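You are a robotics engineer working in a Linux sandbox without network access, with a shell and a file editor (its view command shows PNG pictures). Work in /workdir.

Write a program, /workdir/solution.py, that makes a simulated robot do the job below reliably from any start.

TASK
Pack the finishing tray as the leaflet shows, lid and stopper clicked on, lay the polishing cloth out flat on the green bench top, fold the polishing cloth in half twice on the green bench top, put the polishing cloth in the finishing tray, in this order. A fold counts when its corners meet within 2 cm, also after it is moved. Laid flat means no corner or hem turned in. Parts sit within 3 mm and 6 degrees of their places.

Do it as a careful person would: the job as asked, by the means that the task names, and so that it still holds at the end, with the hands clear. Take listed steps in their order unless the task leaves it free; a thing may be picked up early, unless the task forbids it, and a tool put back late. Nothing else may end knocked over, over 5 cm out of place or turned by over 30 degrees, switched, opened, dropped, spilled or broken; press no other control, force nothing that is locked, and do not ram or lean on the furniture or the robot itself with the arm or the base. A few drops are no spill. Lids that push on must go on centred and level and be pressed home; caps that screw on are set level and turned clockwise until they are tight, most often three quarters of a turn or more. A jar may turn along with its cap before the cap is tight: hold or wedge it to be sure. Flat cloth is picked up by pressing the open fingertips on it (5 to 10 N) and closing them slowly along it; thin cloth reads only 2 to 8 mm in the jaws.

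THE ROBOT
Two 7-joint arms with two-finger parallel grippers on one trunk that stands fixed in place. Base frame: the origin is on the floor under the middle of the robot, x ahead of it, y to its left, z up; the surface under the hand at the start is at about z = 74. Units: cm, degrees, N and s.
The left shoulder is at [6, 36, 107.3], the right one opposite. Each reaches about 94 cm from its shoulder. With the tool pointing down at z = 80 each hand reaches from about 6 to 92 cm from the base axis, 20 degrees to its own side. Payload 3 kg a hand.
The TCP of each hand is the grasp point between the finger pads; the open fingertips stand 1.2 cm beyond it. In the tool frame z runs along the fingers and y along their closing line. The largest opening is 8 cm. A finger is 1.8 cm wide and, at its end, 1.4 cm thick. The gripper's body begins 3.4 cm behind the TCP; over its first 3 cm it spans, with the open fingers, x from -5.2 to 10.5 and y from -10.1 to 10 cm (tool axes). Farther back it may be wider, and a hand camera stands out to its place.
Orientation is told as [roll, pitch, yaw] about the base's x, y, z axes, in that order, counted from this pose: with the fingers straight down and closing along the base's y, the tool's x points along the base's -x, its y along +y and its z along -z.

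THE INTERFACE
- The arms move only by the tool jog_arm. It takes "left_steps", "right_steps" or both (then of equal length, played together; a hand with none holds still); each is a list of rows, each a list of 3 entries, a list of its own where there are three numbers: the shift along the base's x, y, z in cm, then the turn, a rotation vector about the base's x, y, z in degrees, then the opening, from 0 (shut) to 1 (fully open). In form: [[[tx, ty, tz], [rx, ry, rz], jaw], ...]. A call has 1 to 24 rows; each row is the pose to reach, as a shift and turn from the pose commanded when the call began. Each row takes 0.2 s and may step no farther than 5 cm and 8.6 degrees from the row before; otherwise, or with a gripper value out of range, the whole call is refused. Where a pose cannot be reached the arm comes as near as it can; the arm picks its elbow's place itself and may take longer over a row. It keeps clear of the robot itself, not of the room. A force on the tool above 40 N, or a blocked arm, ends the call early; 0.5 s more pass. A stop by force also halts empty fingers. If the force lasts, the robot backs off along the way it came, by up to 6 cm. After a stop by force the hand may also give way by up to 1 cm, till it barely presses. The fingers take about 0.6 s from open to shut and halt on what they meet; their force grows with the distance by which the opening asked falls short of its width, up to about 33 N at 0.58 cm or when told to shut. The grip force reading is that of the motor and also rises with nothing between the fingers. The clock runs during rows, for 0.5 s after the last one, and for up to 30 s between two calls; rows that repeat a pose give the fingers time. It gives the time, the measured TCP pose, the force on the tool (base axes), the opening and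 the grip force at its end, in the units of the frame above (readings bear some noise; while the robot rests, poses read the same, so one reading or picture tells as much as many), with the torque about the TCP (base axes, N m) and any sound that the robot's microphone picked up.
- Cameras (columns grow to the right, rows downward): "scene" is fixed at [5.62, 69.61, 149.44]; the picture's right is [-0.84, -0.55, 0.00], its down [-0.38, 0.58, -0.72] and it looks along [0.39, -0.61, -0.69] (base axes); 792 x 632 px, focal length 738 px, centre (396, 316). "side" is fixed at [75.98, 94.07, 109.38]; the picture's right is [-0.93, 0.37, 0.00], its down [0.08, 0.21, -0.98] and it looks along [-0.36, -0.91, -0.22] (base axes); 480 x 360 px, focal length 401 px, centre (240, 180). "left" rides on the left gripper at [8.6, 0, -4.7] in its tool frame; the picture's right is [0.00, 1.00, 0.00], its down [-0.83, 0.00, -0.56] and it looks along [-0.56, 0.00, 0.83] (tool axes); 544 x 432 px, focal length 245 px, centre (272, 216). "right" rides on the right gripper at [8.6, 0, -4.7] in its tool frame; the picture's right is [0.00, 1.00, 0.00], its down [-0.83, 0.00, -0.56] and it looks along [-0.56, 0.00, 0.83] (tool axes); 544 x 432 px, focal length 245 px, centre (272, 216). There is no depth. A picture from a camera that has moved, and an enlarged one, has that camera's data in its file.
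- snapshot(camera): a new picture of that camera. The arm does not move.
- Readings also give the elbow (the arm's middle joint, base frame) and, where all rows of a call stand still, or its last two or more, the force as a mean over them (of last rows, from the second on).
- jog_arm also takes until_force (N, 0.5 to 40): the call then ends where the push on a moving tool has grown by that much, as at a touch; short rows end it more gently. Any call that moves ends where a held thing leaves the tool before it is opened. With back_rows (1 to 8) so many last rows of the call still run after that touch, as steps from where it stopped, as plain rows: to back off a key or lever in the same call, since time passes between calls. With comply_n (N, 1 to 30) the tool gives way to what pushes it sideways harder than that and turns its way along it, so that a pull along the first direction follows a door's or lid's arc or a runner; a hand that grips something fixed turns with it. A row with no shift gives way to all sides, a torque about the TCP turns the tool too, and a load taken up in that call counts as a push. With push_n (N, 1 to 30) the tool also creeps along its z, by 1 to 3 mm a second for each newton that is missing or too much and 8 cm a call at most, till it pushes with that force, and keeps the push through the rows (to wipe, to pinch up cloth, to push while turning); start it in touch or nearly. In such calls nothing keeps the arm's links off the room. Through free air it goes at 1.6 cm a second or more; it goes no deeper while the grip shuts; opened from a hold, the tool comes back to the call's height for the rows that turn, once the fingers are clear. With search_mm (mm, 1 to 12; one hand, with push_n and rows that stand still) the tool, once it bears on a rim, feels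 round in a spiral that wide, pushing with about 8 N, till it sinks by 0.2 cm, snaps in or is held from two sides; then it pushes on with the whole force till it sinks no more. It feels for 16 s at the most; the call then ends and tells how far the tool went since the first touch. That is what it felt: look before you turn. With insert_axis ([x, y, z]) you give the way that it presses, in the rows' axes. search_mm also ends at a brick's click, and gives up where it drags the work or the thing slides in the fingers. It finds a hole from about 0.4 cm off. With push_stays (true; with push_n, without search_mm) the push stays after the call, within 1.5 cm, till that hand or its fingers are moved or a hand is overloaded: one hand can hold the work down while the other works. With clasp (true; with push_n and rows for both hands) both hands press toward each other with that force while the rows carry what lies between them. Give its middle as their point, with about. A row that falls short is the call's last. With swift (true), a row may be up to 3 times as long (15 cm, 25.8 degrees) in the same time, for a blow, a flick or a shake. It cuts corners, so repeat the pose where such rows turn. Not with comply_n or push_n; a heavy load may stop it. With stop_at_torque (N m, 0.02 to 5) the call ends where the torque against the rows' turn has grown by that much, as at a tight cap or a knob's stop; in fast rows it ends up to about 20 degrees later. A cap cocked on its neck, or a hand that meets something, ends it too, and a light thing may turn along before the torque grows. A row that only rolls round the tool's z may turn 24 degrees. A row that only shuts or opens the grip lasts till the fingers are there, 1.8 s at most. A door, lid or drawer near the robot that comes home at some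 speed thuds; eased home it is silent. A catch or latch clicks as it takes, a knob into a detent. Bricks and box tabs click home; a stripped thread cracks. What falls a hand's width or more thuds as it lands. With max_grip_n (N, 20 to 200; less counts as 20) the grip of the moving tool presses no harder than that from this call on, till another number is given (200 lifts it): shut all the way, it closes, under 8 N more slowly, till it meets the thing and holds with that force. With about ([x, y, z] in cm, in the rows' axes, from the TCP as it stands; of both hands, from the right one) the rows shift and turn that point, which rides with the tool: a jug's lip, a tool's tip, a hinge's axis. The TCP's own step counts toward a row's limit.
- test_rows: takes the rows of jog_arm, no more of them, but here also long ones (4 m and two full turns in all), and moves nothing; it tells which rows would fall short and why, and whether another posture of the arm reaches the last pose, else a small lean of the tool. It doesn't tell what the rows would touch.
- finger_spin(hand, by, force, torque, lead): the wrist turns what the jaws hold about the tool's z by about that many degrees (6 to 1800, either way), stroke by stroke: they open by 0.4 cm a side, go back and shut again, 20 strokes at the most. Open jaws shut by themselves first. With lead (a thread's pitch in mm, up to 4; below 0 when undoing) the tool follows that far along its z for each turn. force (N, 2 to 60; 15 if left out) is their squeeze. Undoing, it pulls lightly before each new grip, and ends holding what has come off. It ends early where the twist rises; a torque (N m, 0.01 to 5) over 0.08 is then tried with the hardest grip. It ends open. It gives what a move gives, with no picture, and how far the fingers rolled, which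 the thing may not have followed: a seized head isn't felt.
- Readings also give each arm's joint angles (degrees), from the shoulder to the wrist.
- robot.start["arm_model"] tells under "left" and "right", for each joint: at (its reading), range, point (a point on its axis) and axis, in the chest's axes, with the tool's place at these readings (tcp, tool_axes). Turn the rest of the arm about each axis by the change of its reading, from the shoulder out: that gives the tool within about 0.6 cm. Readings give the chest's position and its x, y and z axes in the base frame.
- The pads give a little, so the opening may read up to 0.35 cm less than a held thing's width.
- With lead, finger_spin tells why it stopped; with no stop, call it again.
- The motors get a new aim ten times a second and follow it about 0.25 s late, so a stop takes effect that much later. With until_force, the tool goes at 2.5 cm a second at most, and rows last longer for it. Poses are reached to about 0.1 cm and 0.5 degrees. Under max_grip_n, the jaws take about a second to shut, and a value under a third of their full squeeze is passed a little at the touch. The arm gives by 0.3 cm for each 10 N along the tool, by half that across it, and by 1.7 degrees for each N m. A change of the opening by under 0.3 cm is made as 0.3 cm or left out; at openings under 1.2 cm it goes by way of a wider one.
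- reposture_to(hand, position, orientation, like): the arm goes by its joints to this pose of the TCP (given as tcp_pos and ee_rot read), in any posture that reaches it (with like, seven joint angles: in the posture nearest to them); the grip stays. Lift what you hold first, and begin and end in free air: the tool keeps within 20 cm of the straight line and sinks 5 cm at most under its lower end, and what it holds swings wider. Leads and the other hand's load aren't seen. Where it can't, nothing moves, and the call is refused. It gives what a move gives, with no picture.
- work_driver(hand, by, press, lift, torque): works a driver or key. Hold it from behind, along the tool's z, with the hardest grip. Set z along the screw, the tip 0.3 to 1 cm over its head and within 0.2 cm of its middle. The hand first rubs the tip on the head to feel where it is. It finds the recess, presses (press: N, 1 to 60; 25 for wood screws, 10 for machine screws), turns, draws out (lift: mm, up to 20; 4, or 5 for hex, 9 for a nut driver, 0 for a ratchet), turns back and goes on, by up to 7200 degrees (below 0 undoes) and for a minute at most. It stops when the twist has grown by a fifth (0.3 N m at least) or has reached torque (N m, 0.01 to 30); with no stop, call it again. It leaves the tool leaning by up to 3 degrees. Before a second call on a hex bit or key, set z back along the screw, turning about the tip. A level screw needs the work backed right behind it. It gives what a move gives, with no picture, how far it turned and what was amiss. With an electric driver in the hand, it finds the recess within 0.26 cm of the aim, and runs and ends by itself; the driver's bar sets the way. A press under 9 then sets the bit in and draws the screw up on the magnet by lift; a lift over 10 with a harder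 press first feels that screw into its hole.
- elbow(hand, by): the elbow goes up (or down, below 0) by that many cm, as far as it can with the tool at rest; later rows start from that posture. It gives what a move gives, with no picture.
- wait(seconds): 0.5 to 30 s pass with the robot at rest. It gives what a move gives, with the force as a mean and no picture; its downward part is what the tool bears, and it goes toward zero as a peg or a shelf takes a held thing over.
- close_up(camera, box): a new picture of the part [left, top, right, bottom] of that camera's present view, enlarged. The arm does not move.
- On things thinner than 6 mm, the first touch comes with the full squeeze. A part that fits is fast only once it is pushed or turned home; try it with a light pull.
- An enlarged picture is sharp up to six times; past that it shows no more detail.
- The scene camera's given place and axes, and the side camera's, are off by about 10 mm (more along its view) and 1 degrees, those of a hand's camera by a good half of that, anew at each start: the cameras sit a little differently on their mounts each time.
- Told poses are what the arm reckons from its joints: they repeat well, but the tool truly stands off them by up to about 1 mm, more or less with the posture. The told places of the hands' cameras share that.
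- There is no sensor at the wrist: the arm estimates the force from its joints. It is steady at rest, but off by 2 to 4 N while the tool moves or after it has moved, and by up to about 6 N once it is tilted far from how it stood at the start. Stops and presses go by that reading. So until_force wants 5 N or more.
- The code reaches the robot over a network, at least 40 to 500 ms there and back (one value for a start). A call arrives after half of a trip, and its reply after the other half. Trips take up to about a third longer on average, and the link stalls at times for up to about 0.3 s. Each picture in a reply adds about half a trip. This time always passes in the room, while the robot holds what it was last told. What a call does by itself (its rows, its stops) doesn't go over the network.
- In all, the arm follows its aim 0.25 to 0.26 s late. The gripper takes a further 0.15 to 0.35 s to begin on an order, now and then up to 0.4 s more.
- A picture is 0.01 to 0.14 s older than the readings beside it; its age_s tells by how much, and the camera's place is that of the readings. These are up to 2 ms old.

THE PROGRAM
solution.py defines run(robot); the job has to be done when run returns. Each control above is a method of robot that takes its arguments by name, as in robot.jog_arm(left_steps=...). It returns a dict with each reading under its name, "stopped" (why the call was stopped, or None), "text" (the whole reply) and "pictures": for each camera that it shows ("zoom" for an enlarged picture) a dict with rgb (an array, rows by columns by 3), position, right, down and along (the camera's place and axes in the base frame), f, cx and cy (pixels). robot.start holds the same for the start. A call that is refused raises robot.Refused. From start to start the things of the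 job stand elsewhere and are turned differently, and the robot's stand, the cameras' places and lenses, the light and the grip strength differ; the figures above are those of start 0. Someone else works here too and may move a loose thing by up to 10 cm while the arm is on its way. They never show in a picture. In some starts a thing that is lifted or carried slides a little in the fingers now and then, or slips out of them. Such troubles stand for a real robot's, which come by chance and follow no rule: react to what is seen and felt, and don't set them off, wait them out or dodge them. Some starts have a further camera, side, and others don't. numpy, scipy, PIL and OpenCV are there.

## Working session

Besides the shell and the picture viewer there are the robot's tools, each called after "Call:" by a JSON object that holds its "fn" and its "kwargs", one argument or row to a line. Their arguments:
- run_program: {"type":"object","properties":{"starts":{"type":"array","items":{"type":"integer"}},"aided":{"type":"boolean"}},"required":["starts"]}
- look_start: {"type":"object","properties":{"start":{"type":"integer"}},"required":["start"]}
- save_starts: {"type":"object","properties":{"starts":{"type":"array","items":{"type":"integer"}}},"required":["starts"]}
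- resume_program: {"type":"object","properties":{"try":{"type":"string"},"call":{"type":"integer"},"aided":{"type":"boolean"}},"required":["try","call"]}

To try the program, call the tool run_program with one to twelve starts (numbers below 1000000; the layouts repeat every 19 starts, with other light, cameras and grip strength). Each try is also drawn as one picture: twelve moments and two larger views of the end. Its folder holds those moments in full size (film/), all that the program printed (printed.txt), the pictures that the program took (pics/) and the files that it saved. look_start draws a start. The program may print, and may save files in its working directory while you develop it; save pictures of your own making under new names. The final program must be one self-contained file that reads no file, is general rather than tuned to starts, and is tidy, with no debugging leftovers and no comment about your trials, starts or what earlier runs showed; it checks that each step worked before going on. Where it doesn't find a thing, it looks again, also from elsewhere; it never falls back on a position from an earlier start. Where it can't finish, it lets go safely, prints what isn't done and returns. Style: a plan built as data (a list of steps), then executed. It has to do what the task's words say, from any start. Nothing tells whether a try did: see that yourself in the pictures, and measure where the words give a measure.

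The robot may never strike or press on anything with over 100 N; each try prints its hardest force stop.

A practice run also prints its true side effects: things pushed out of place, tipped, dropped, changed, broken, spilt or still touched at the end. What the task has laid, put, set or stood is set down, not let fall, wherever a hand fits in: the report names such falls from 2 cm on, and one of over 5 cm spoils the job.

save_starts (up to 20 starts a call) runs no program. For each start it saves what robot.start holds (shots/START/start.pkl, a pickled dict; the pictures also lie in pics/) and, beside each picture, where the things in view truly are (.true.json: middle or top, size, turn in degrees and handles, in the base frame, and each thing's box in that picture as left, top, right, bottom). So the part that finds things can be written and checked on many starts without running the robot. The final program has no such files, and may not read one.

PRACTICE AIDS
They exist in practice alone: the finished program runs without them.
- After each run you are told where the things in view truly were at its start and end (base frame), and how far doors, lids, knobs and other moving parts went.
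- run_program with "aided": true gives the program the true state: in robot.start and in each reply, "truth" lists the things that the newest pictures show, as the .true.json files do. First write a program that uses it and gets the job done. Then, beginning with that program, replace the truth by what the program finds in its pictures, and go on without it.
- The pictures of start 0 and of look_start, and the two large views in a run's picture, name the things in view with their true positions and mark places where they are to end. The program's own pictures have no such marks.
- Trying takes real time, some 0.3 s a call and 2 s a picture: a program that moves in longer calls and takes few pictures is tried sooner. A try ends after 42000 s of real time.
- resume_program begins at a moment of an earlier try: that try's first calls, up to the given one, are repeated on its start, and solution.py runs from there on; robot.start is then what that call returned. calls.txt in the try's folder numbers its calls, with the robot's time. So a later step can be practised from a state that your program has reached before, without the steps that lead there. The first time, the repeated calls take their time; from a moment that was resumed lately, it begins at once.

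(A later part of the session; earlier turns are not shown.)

```bash
cd /workdir && cat src/e_bench.py src/f_pack.py
```

```text
# ---------------------------------------------------------------- the workplace

LEAFLET_RISE = np.array([13.4, 0.0, 26.5])
HEAP_HEIGHT = 7.5


def clearance(points, position, axes, opening):
    """The gap between the hand, with its fingers this far apart, and the points."""
    local = (points - position) @ axes
    local[:, 1] = np.abs(local[:, 1])
    half = opening / 2
    boxes = (((-1.0, half, -1.0), (1.0, half + 1.5, TIP)), ((-1.1, half, -3.4), (1.1, half + 2.7, -1.0)),
             ((-3.6, 0, -11.0), (3.6, 10.3, -3.4)), ((-5.4, 0, -10.0), (10.8, 3.0, -3.4)),
             ((-6.5, 0, -28.0), (6.5, 6.5, -9.0)))
    return min(np.linalg.norm(np.maximum(0, np.maximum(low - local, local - high)), axis=1).min()
               for low, high in map(np.array, boxes))


def hand_points(position, axes):
    """Points on the hand and wrist, for the other hand to keep clear of."""
    body = [[x, y, z] for x in (-3.6, 3.6) for y in np.linspace(-10.3, 10.3, 7) for z in (-3.4, -7, -11)]
    camera = [[x, y, z] for x in (-5.4, 7, 10.8) for y in (-3, 3) for z in (-3.4, -10)]
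    wrist = [ring(6.5, z)[::6] for z in (-12, -20, -28)]
    return position + np.vstack([body, camera, *wrist]) @ axes.T


def body_points(part, place):
    """Points on the part's surface, to keep clear of."""
    if part.round:
        layers = [ring(1.2 if part is BOTTLE and z > 6.5 else part.radius, z)[::2]
                  for z in np.arange(part.height, 0, -0.7)]
    else:
        layers = [[[x, y, z] for x in np.linspace(-2, 2, 5) for y in np.linspace(-2.8, 2.8, 7)]
                  for z in np.arange(part.height, 0, -0.9)]
    return place.foot + np.concatenate(layers) @ place.axes.T


def eye_pose(point, yaw, pitch):
    """The tool pose that puts the hand's camera at this point."""
    axes = tool(yaw, pitch)
    return np.asarray(point, float) - axes @ CAMERA_IN_TOOL, axes


class Workplace:
    """What is known of the bench and the things on it, and moves that keep clear of them."""

    def __init__(self, rig):
        self.rig = rig
        self.grid = Grid((10, -80), (105, 68), 0.25)
        self.bench = self.leaflet = self.tray = None
        self.places = {}
        self.heap = np.zeros((0, 3))

    def backdrop(self):
        """Points on the leaflet and on the wall behind the bench."""
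        foot = np.linspace(at(self.leaflet[0], BENCH_Z), at(self.leaflet[1], BENCH_Z), 30)
        leaflet = foot + np.linspace(0, 1, 22)[:, None, None] * LEAFLET_RISE
        wall = [[self.bench[1][0], y, z] for y in np.arange(-60, 70, 4.0) for z in np.arange(75, 135, 4.0)]
        return np.vstack([leaflet.reshape(-1, 3), wall])

    def clutter(self, but=None):
        """Points on the tray's rim, the heaped cloth and the parts."""
        rim = np.array([[x, y, TRAY_HEIGHT] for x in np.linspace(-15, 15, 31) for y in np.linspace(-11.5, 11.5, 24)
                        if x > 6.9 or x < -14 or abs(y) > 10.6])
        parts = [body_points(part, place) for part, place in self.places.items() if part is not but]
        return np.vstack([self.tray.foot + rim @ self.tray.axes.T, self.heap, *parts])

    def obstacles(self, but=None):
        return np.vstack([self.backdrop(), self.clutter(but)])

    def tray_local(self, xy):
        return (np.asarray(xy, float)[..., :2] - self.tray.foot[:2]) @ self.tray.axes[:2, :2]

    def in_bay(self, xy, margin=0.0):
        return np.all(np.abs(self.tray_local(xy) - CLOTH_BAY) < BAY_SIDE / 2 - margin, -1)

    def on_tray(self, xy, margin=0.0):
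        return np.all(np.abs(self.tray_local(xy)) < np.array(TRAY_SIZE) / 2 + margin, -1)

    def ground(self, xy):
        """The points of the bench, the tray's bay or its pocketed shelf on which things would rest here."""
        xy = np.asarray(xy, float)[..., :2]
        shelf = self.tray_local(xy)[..., 0] > CLOTH_BAY[0] + BAY_SIDE / 2
        z = BENCH_Z + self.on_tray(xy) * np.where(shelf, TRAY_HEIGHT, BAY_FLOOR)
        return np.concatenate([xy, z[..., None]], -1)

    def open_bench(self, xy, margin=0.0):
        """Whether these points are on the green top, off the tray and not under the leaflet."""
        xy = np.asarray(xy, float)[..., :2]
        inside = np.all((xy > self.bench[0] + margin) & (xy < self.bench[1] - margin), -1)
        face = np.interp(xy[..., 1], self.leaflet[:, 1], self.leaflet[:, 0])
        behind = ((xy[..., 0] > face - margin) & (xy[..., 1] > self.leaflet[0, 1] - margin)
                  & (xy[..., 1] < self.leaflet[1, 1] + margin))
        return inside & ~self.on_tray(xy, margin) & ~behind

    def travel(self, hand, position, axes, jaw=None, height=None):
        """Go up, across and down, at a height that clears the leaflet."""
        rig = self.rig
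        start, first = rig.pos(hand), rig.axes(hand)
        height = max(start[2], position[2]) if height is None else height
        backdrop = self.backdrop()
        poses = [(start + share * (position - start), between(hand, first, axes, share))
                 for share in np.linspace(0.1, 0.9, 9)]
        while height < 112 and min(clearance(backdrop, at(p, height), a, FULL_OPEN) for p, a in poses) < 1.0:
            height += 2.0
        path = [(at(start, height), None, None)] if abs(height - start[2]) > 0.3 else []
        path += [(at(poses[4][0], height), poses[4][1], jaw), (at(position, height), axes, jaw)]
        if abs(height - position[2]) > 0.01:
            path.append((position, axes, jaw))
        rig.follow({hand: path})
        if np.linalg.norm(rig.pos(hand) - position) > 1.5:
            self.recover(hand, position, axes)

    def recover(self, hand, position, axes):
        """Reach a pose in free air by way of the joints after the straight way fell short."""
        rig = self.rig
        rig.move(hand, at(rig.pos(hand), max(rig.pos(hand)[2], 100.0)))
        above = at(position, max(position[2], 100.0))
        orientation = Rotation.from_matrix(axes @ TOOL_DOWN).as_euler("xyz", degrees=True)
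        try:
            rig.call("reposture_to", hand=hand, position=above.tolist(), orientation=orientation.tolist())
        except rig.robot.Refused as refusal:
            raise Trouble(f"the {hand} hand cannot reach {np.round(position)}") from refusal
        rig.move(hand, position, axes)
        if np.linalg.norm(rig.pos(hand) - position) > 1.5:
            raise Trouble(f"the {hand} hand cannot reach {np.round(position)}")

    def park(self, hand):
        """Put the hand up and out of the other one's way."""
        rest = np.array([38.0, 58.0 * SIDE[hand], 116.0])
        if np.linalg.norm(self.rig.pos(hand) - rest) > 2:
            self.travel(hand, rest, tool(), height=max(self.rig.pos(hand)[2], 102.0))

    def lift_hands(self, z=102.0):
        rig = self.rig
        if min(rig.pos(h)[2] for h in HANDS) < z - 1:
            rig.follow({h: [(at(rig.pos(h), max(rig.pos(h)[2], z)), None, None)] for h in HANDS})

    def views_from(self, poses):
        """Bring both open hands to these poses, high over the bench, and take their pictures."""
        rig = self.rig
        self.lift_hands()
        rig.follow({h: [((rig.pos(h) + position) / 2, between(h, rig.axes(h), axes, 0.5), 1.0), (position, axes, 1.0)]
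                    for h, (position, axes) in poses.items()})
        for h, (position, axes) in poses.items():
            if np.linalg.norm(rig.pos(h) - position) > 6 or angle_between(rig.axes(h), axes) > 15:
                self.recover(h, position, axes)
        return [rig.look(h) for h in HANDS]

    def overview(self, apart=27.0, z=112.0):
        """Pictures of the whole bench from both hands."""
        return [view for x, pitch in ((52.0, -5.0), (46.0, 28.0)) for view in
                self.views_from({h: (np.array([x, apart * SIDE[h], z]), tool(0, pitch)) for h in HANDS})]

    def map_fixtures(self, views):
        self.bench = find_bench(views, self.grid)
        self.leaflet = find_leaflet(views, self.grid, self.bench)
        self.tray = find_tray(views, self.grid)
        if self.leaflet is None or self.tray is None:
            raise Trouble("the tray or the leaflet is not in sight")

    def map_things(self, views, parts, ruled_out=()):
        """Note where these parts and the cloth lie, on the open bench or on the tray."""
        ground = self.ground(self.grid.points(BENCH_Z))
        allowed = self.open_bench(ground, 0.5)
        yellow = (vote(views, self.grid, "yellow", BENCH_Z + 2) > 0.4) & allowed
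        cloth = largest(ndimage.binary_opening(yellow, np.ones((5, 5))))
        cells = self.grid.world(np.argwhere(cloth[::4, ::4]) * 4, BENCH_Z)
        depth = ndimage.distance_transform_edt(cloth)[::4, ::4][cloth[::4, ::4]] * self.grid.cell
        tops = np.minimum(3.5 + 1.5 * depth, HEAP_HEIGHT)
        self.heap = np.vstack([cells + np.outer(tops * share, UP) for share in (0.3, 0.65, 1.0)])
        allowed &= ~ndimage.binary_erosion(cloth, iterations=8)
        self.places = {part: place for part, place in self.places.items() if part not in parts}
        for part in sorted(parts, key=lambda part: part is TIN):
            cells = allowed | (self.on_tray(ground, -0.8) & (part is not BLOCK))
            taken = [(place.foot, other.radius + 1.0) for other, place in self.places.items()]
            for xy, radius in taken + [(xy, 2.5) for missed, xy in ruled_out if missed is part]:
                cells = cells & (np.linalg.norm(ground[..., :2] - xy[:2], axis=-1) > radius)
            place = spot(part, views, self.grid, ground, cells)
            if place is not None:
                self.places[part] = place

    def calibrate(self):
        """Find each hand camera's true seat from views of the bench's speckle."""
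        rig = self.rig
        x = float(np.clip(self.leaflet[:, 0].min() - 20, 40, 50))
        low = self.tray.foot[1] + 16
        centres = {"left": np.array([x, low + 44]), "right": np.array([x, low])}
        views = {h: [] for h in HANDS}
        for shift, z, yaw, pitch in (((2, 0), 104, 0, 25), ((2, -8), 87, 0, 0), ((2, 8), 87, 0, 0),
                                     ((0, 6), 89, -75, 10), ((2, 0), 88, 0, 30), ((0, -6), 89, 75, 10)):
            rig.follow({h: [(at(centres[h] + shift, z), tool(yaw, pitch), 1.0)] for h in HANDS})
            for h in HANDS:
                views[h].append(rig.look(h))
        rig.follow({h: [(at(centres[h], 100), tool(), 1.0)] for h in HANDS})
        for h in HANDS:
            correction, misfit, _ = fit_mount(views[h], centres[h])
            if misfit > 0.1 or np.abs(correction).max() > 3.0:
                raise Trouble(f"the {h} camera's views of the bench do not agree")
            rig.correction[h] = correction

    def survey(self):
        rig = self.rig
        rig.gain = {}
        views = self.overview()
        rig.gain = {h: white_balance(views[k::2]) for k, h in enumerate(HANDS)}
        for view, hand in zip(views, HANDS * 2):
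            view.rgb = np.clip(view.rgb * rig.gain[hand], 0, 255).astype(np.uint8)
        self.map_fixtures(views)
        self.calibrate()
        views = self.overview()
        self.map_fixtures(views)
        self.map_things(views, PARTS)


# ---------------------------------------------------------------- packing the tray

HOVER = 9.0
STAND_OFF = 4.0
ERECTING_PITCH = 40.0
CARRY_GAP = 1.4


@dataclass
class Grasp:
    """A way to take a part; it is ready if the part can go from it straight into the tray."""
    cost: float
    hand: str
    position: np.ndarray
    axes: np.ndarray
    width: float
    ready: bool


def hover_pose(top, axes):
    """A pose from which the camera sees this point well, clear of the fingers and what they hold."""
    return at(top[:2] - STAND_OFF * unit(axes[:2, 0]), max(top[2] + HOVER, 85.5)), axes


def top_of(part, place):
    return at(place.point(z=part.height / 2), body_points(part, place)[:, 2].max())


def grips(hand, part, place):
    """(yaw, pitch, position, width, ready) for each way in which the fingers fit the part as it is."""
    around = bearing(place.foot - SHOULDER[hand]) + np.arange(-170, 171, 10)
    if place.tilt == 0:
        width, height = part.grip
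        return [(yaw, pitch, place.foot + UP * (height + np.sin(np.radians(abs(pitch)))), width, pitch == 0)
                for pitch in (0, 15, -15, 30, -30) for yaw in (around if part.round else (place.yaw, place.yaw + 180))]
    width, head = part.head[0], place.point(z=part.head[1])
    if place.tilt == 180:
        return [(yaw, -25, head + UP * 1.0, width, False) for yaw in around]
    if part is TIN:
        return [(place.yaw + 180, -10, head + UP * 0.5, width, False)] + [
            (place.yaw + side, pitch, head + UP * 1.0, part.height, False) for side in (90, -90) for pitch in (15, -15)]
    erecting = (place.yaw, ERECTING_PITCH, head - 0.55 * tool(place.yaw, ERECTING_PITCH)[:, 2], width, part is STOPPER)
    body = (head, width) if part is STOPPER else (place.point(z=3.4), part.grip[0])
    return [erecting] + [(place.yaw + flip, pitch, body[0] + UP * 0.3, body[1], False)
                         for flip in (0, 180) for pitch in (0, 15)]


def grasps(hand, part, place, obstacles):
    """The hand's possible grasps of the part, best first."""
    top, found = top_of(part, place), []
    obstacles = obstacles[np.linalg.norm(obstacles[:, :2] - top[:2], axis=1) < 30]
    for yaw, pitch, position, width, ready in grips(hand, part, place):
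        axes = tool(yaw, pitch)
        hover, ready = hover_pose(top, axes), ready and hand == "right"
        if not (reachable(hand, position, axes) and reachable(hand, *hover)):
            continue
        gap = min(clearance(obstacles, position, axes, width + 2.0), clearance(obstacles, *hover, FULL_OPEN))
        if gap > 0.2:
            lean = -1.5 if pitch == ERECTING_PITCH else abs(pitch) / 10
            swivel = abs(wrap(yaw - 0.7 * bearing(place.foot - SHOULDER[hand]))) / 60
            found.append(Grasp(swivel + lean + 3 * max(0, 2.0 - gap) + 3 * (not ready), hand, position, axes, width, ready))
    return sorted(found, key=lambda grasp: grasp.cost)


class Packer:
    """Moves the kit's parts from the bench into the tray."""

    def __init__(self, site):
        self.site, self.rig = site, site.rig
        self.packed, self.tried, self.clicked = [], set(), set()
        self.part = self.grasp = self.offset = self.attitude = self.imprint = None

    def find(self, part, misses):
        """Look over the whole bench again, and from elsewhere if need be; a spot missed twice is ruled out."""
        site = self.site
        ruled_out = [(part, a) for k, a in enumerate(misses) if any(np.linalg.norm(a - b) < 2.0 for b in misses[:k])]
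        for apart, z in ((27.0, 112.0), (17.0, 104.0), (38.0, 106.0)):
            site.map_things(site.overview(apart, z), [p for p in PARTS if p not in self.packed], ruled_out)
            if part in site.places:
                return
        raise Trouble(f"the {part.name} is not in sight")

    def options(self, part):
        place, obstacles = self.site.places[part], self.site.obstacles(part)
        found = sorted((g for h in HANDS for g in grasps(h, part, place, obstacles)), key=lambda grasp: grasp.cost)
        if not found:
            raise Trouble(f"no hand fits round the {part.name}")
        return found

    def measure(self, hand, part, guess):
        """The part's exact place from the hand's present pose, or None if it is not near the guess."""
        middle = guess.point(z=part.height / 2)
        view = self.rig.close_look(hand, middle, max(part.radius, part.height / 2) + 4.5)
        return recognise(view, part, self.site.ground(middle))

    def fetch(self, part):
        """Get the part into the right hand, by way of a better spot on the bench where that is needed."""
        rig, site, misses = self.rig, self.site, []
        for _ in range(12):
            if part not in site.places:
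                self.find(part, misses)
            aim = self.options(part)[0]
            site.park(OTHER[aim.hand])
            site.travel(aim.hand, *hover_pose(top_of(part, site.places[part]), aim.axes), jaw=1.0)
            guess = site.places.pop(part)
            place = self.measure(aim.hand, part, guess)
            log("measured", part.name, place, truth(rig, part.name))
            if place is None:
                misses.append(guess.foot[:2])
                continue
            site.places[part] = place
            options = self.options(part)
            near = [g for g in options if g.hand == aim.hand and g.cost < options[0].cost + 1.5
                    and angle_between(g.axes, rig.axes(g.hand)) < 25]
            if not near:
                continue
            if not self.take(part, site.places.pop(part), near[0]):
                continue
            if self.grasp.ready:
                return
            self.relay(place)
        raise Trouble(f"the {part.name} could not be picked up")

    def take(self, part, place, grasp):
        """Close the fingers on the part; False if it has been moved meanwhile or was missed."""
        rig, hand = self.rig, grasp.hand
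        opening = min(1.0, (grasp.width + 2.0) / FULL_OPEN)
        above = at(grasp.position, top_of(part, place)[2] + tip_height(grasp.axes) + 1.5)
        rig.follow({hand: [(at(above, rig.pos(hand)[2]), grasp.axes, opening), (above, None, None)]}, step=3.0)
        view = rig.close_look(hand, place.point(z=part.height / 2), max(part.radius, part.height / 2) + 3.0)
        again = refine(view, part.outlines, place, 0.7)
        if (again.score > 0.13 and np.linalg.norm(again.foot - place.foot) < 0.45
                and not rig.move(hand, grasp.position, grasp.axes, step=0.5, until_force=9.0)["stopped"]):
            rig.follow({hand: [(None, None, (grasp.width + 0.3) / FULL_OPEN), (None, None, 0.0)]})
            axes = rig.axes(hand)
            yaw = yaw_of(hand, axes)
            quarters = round(wrap(place.yaw - yaw) / 90) if place.tilt % 180 else 0
            self.part, self.grasp = part, grasp
            self.offset = (place.foot - rig.pos(hand)) @ axes * [1, 0, 1]
            self.attitude = axes.T @ Place(place.foot, yaw + 90 * quarters, place.tilt).axes
            if self.holding():
                view = rig.look(hand)
                inside = silhouette(view, part.hull, place)
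                self.imprint = inside, edge_grain(view)[inside]
                in_hand(self, "taken")
                return True
            rig.move(hand, jaw=opening)
        self.part = None
        rig.move(hand, above + UP * HOVER)
        return False

    def holding(self):
        return abs(self.rig.width(self.grasp.hand) - self.grasp.width + 0.1) < 0.45

    def has_slid(self):
        """Whether the load's edges no longer lie where the hand's camera saw them when it was gripped."""
        inside, before = self.imprint
        now = edge_grain(self.rig.look(self.grasp.hand))[inside]
        match = np.vdot(before, now).real / (np.linalg.norm(before) * np.linalg.norm(now))
        log("match", self.part.name, round(match, 2))
        in_hand(self, "held")
        return match < 0.4

    def tool_pose(self, place):
        """The tool pose that puts the held part in this place."""
        axes = place.axes @ self.attitude.T
        return place.foot - axes @ self.offset, axes

    def route(self, position, axes, aside):
        """Poses that carry the load there on a bent line, each as low as the things beneath it allow."""
        rig, hand = self.rig, self.grasp.hand
        start, clutter, obstacles = rig.pos(hand), self.site.clutter(), self.site.obstacles()
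        way, load = position[:2] - start[:2], self.offset + self.part.hull @ self.attitude.T
        poses, heights = [], []
        for share in np.linspace(0, 1, int(np.linalg.norm(way) / 2.5) + 6):
            xy = start[:2] + share * way + aside * np.sin(np.pi * share) * across(unit(way))
            now = between(hand, rig.axes(hand), axes, share)
            hang = max(-(load @ now[2]).min(), tip_height(now), -hand_points(np.zeros(3), now)[:, 2].min())
            beneath = np.linalg.norm(clutter[:, :2] - xy, axis=1) < np.linalg.norm(load @ now[:2].T, axis=1).max() + 1.5
            z = clutter[beneath, 2].max(initial=BENCH_Z) + CARRY_GAP + hang
            near = obstacles[np.linalg.norm(obstacles[:, :2] - xy, axis=1) < 30]
            while z < 112 and clearance(near, at(xy, z), now, self.grasp.width) < 1.2:
                z += 0.8
            poses.append((xy, now))
            heights.append(z)
        heights = np.array(heights)
        heights[-1] = max(heights[-1], position[2])
        steps = np.abs(np.subtract.outer(*[np.arange(len(heights))] * 2))
        heights = (heights - 3.5 * np.maximum(steps - 1, 0)).max(1)
        return [(at(xy, z), now, None) for (xy, now), z in zip(poses, heights)]

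    def carry(self, position, axes):
        """Carry the held part there by the way that keeps it lowest over the bench."""
        rig, hand = self.rig, self.grasp.hand

        def cost(aside, path):
            points = np.array([pose[0] for pose in path])
            overhang = np.maximum(self.site.bench[0][0] + 7 - points[:, 0], 0)
            awkward = [not reachable(hand, *pose[:2]) for pose in path]
            return points[:, 2].mean() + abs(aside) / 12 + 2 * overhang.mean() + 10 * np.mean(awkward)

        routes = [(aside, self.route(position, axes, aside)) for aside in (0, 6, -6, 12, -12)]
        path = min(routes, key=lambda route: cost(*route))[1]
        rig.follow({hand: path + [(position, axes, None)]}, step=3.0)
        if self.holding() and np.linalg.norm(rig.pos(hand) - position) > 1.5:
            self.site.recover(hand, position, axes)
        if not self.holding():
            raise Trouble(f"the {self.part.name} left the fingers")

    def touch_down(self, hand, position, axes):
        """Lower the hand gently to the first touch, at most a little past this pose; how far above it that was."""
        self.rig.move(hand, position - UP * 1.3, axes, step=0.3, until_force=6.0)
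        return self.rig.pos(hand)[2] - position[2]

    def let_go(self):
        rig, hand = self.rig, self.grasp.hand
        rig.move(hand, jaw=(self.grasp.width + 1.4) / FULL_OPEN)
        rig.move(hand, rig.pos(hand) + UP * HOVER, step=2.0)
        self.part = None

    def relay(self, was):
        """Set the held part down on a free spot, in an attitude nearer to the one that the right hand needs."""
        site, part, hand = self.site, self.part, self.grasp.hand
        erecting = was.tilt == 90 and part is not STOPPER and self.grasp.width == part.head[0]
        tilt = -100 if was.tilt == 180 else was.tilt if not erecting else 35 if part is TIN else 0
        points = site.obstacles()
        wish = np.array([np.clip(site.leaflet[:, 0].min() - 17, 40.0, 48.0), max(site.tray.foot[1] + 30, -4.0)])
        spots = np.array([wish + (dx, dy) for dx in np.arange(-10, 11, 2.0) for dy in np.arange(-10, 25, 2.0)])
        spots = spots[site.open_bench(spots, 6.0)]
        room = np.array([np.linalg.norm(points[:, :2] - xy, axis=1).min() for xy in spots])
        for xy in spots[np.argsort(np.linalg.norm(spots - wish, axis=1) + 6 * np.maximum(0, 12.5 - room))][:40]:
            for yaw in (-20, 20, -60, -100, 60, -160, 160, 100):
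                place = resting(part, at(xy, BENCH_Z), yaw, tilt)
                position, axes = self.tool_pose(place)
                rise = max(0.0, BENCH_Z + 0.2 - hand_points(position, axes)[:, 2].min())
                after = resting(part, at(xy, BENCH_Z), yaw + 180 * (tilt < 0), 90 if tilt < 0 else 0 if erecting else tilt)
                if (rise < 1.5 and reachable(hand, position, axes)
                        and clearance(points, position, axes, self.grasp.width + 1.4) > 1.0
                        and any(g.ready or after.tilt for g in grasps("right", part, after, points)[:1])):
                    self.carry(position + UP * (rise + CARRY_GAP), axes)
                    self.touch_down(hand, position + UP * (rise + 1.3 * (rise > 0)), axes)
                    self.let_go()
                    site.places[part] = after
                    return
        raise Trouble(f"there is no room to set the {part.name} down")

    def home(self, part):
        """Where the leaflet shows the part."""
        if part in CAP_SEATS:
            base, rise = CAP_SEATS[part]
            return Place(self.site.places[base].foot + UP * rise, self.site.tray.yaw)
        tray = self.site.tray
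        return Place(tray.point(POCKETS[part], POCKET_FLOOR), tray.yaw + (0.0 if part.round else 90.0))

    def measure_tray(self):
        """Measure the tray from the right hand, and carry the packed parts' places along with it."""
        site = self.site
        view = self.rig.look("right")
        tray = refine(view, TRAY_OUTLINES[1:], site.tray, 0.8, 1.0)
        log("tray", tray)
        if tray.score < 0.15:
            return False
        site.tray = tray
        for part in self.packed:
            site.places[part] = self.home(part)
        return True

    def inspect(self, part):
        """Look down on the part's place with the empty right hand; the enlarged picture of it."""
        site = self.site
        for _ in range(2):
            top = self.home(part).point(z=part.height)
            site.travel("right", *hover_pose(top, tool(site.tray.yaw)), jaw=1.0, height=max(top[2] + HOVER, 91.0))
            if self.measure_tray():
                return self.rig.close_look("right", self.home(part).point(z=part.height / 2), part.radius + 4.0)
            site.map_fixtures(site.overview())
            site.park("left")
        raise Trouble("the tray cannot be measured")

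    def sighted(self, part, view):
        """Whether the picture shows the part in its place; its exact place is then noted."""
        home = self.home(part)
        seen = refine(view, part.outlines, home, 0.6)
        share = painted_share(view, part, seen)
        log("sighted", part.name, np.round(seen.foot - home.foot, 2), round(seen.score, 2), round(share, 2), truth(self.rig, part.name))
        if seen.score < 0.24 or share < 0.6 or np.linalg.norm(seen.foot - home.foot) > 0.45:
            return False
        self.site.places[part] = seen
        return True

    def insert(self, part, home):
        """Lower the held part into its pocket, or on to its base, and let go of it."""
        rig = self.rig
        base, rise = CAP_SEATS.get(part, (None, POCKET_FLOOR))
        depth = (base.height if base else TRAY_HEIGHT) - rise
        position, axes = self.tool_pose(home)
        self.carry(position + UP * (depth + CARRY_GAP), axes)
        if self.has_slid():
            self.offset = self.offset - 1.2 * UP @ axes
            raise Trouble(f"the {part.name} slid in the fingers")
        for _ in range(3):
            rig.move("right", position + UP * (depth + 0.5), axes, step=1.0)
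            if np.linalg.norm((rig.pos("right") - position)[:2]) < 0.06:
                break
        if self.touch_down("right", position, axes) > depth / 2:
            self.push(12.0, search_mm=5, insert_axis=[0, 0, -1])
        log(part.name, "short", round(rig.pos("right")[2] - position[2], 2), rig.heard)
        if not -1.0 < rig.pos("right")[2] - position[2] < depth / 2:
            rig.move("right", rig.pos("right") + UP * 2.5)
            raise Trouble(f"the {part.name} does not go into its place")
        self.let_go()

    def push(self, force, **search):
        still = [[[0, 0, 0], [0, 0, 0], self.rig.jaw["right"]]] * 8
        self.rig.call("jog_arm", right_steps=still, push_n=force, **search)

    def press_home(self, part, home):
        """Press on the middle of the cap with the shut fingertips until it clicks."""
        rig, axes = self.rig, tool(home.yaw)
        position = home.point(z=part.height + TIP)
        rig.follow({"right": [(position + UP * 5, axes, 0.0)] + [(position + UP * 1.2, axes, 0.0)] * 2}, step=2.0)
        if abs(self.touch_down("right", position, axes)) < 0.9:
            for force in (18.0, 30.0):
                if "snap" not in rig.heard:
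                    self.push(force)
        log(part.name, "pressed", round(rig.pos("right")[2] - position[2], 2), rig.heard)
        rig.move("right", position + UP * 4)

    def pack(self, part):
        """Put the part where the leaflet shows it, and click it on if it is a cap."""
        rig, site = self.rig, self.site
        view = self.inspect(part)
        if part in CAP_SEATS:
            base = CAP_SEATS[part][0]
            site.places[base] = refine(view, base.outlines, site.places[base], 0.4)
        home, rig.heard = self.home(part), ""
        if part not in self.tried or not self.sighted(part, view):
            self.tried.add(part)
            self.fetch(part)
            rig.heard = ""
            self.insert(part, home)
        if part in CAP_SEATS and "snap" not in rig.heard:
            self.press_home(part, home)
        if "snap" in rig.heard:
            self.clicked.add(part)
        if not self.sighted(part, self.inspect(part)):
            raise Trouble(f"the {part.name} does not sit in its place")
        if part in CAP_SEATS and part not in self.clicked:
            raise Trouble(f"the {part.name} has not clicked on")
        self.packed.append(part)

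    def put_aside(self):
        """After a failed step, set down what the hand may still hold."""
        if self.part is not None and self.holding():
            self.relay(Place(np.zeros(3)))
        self.part = None
```

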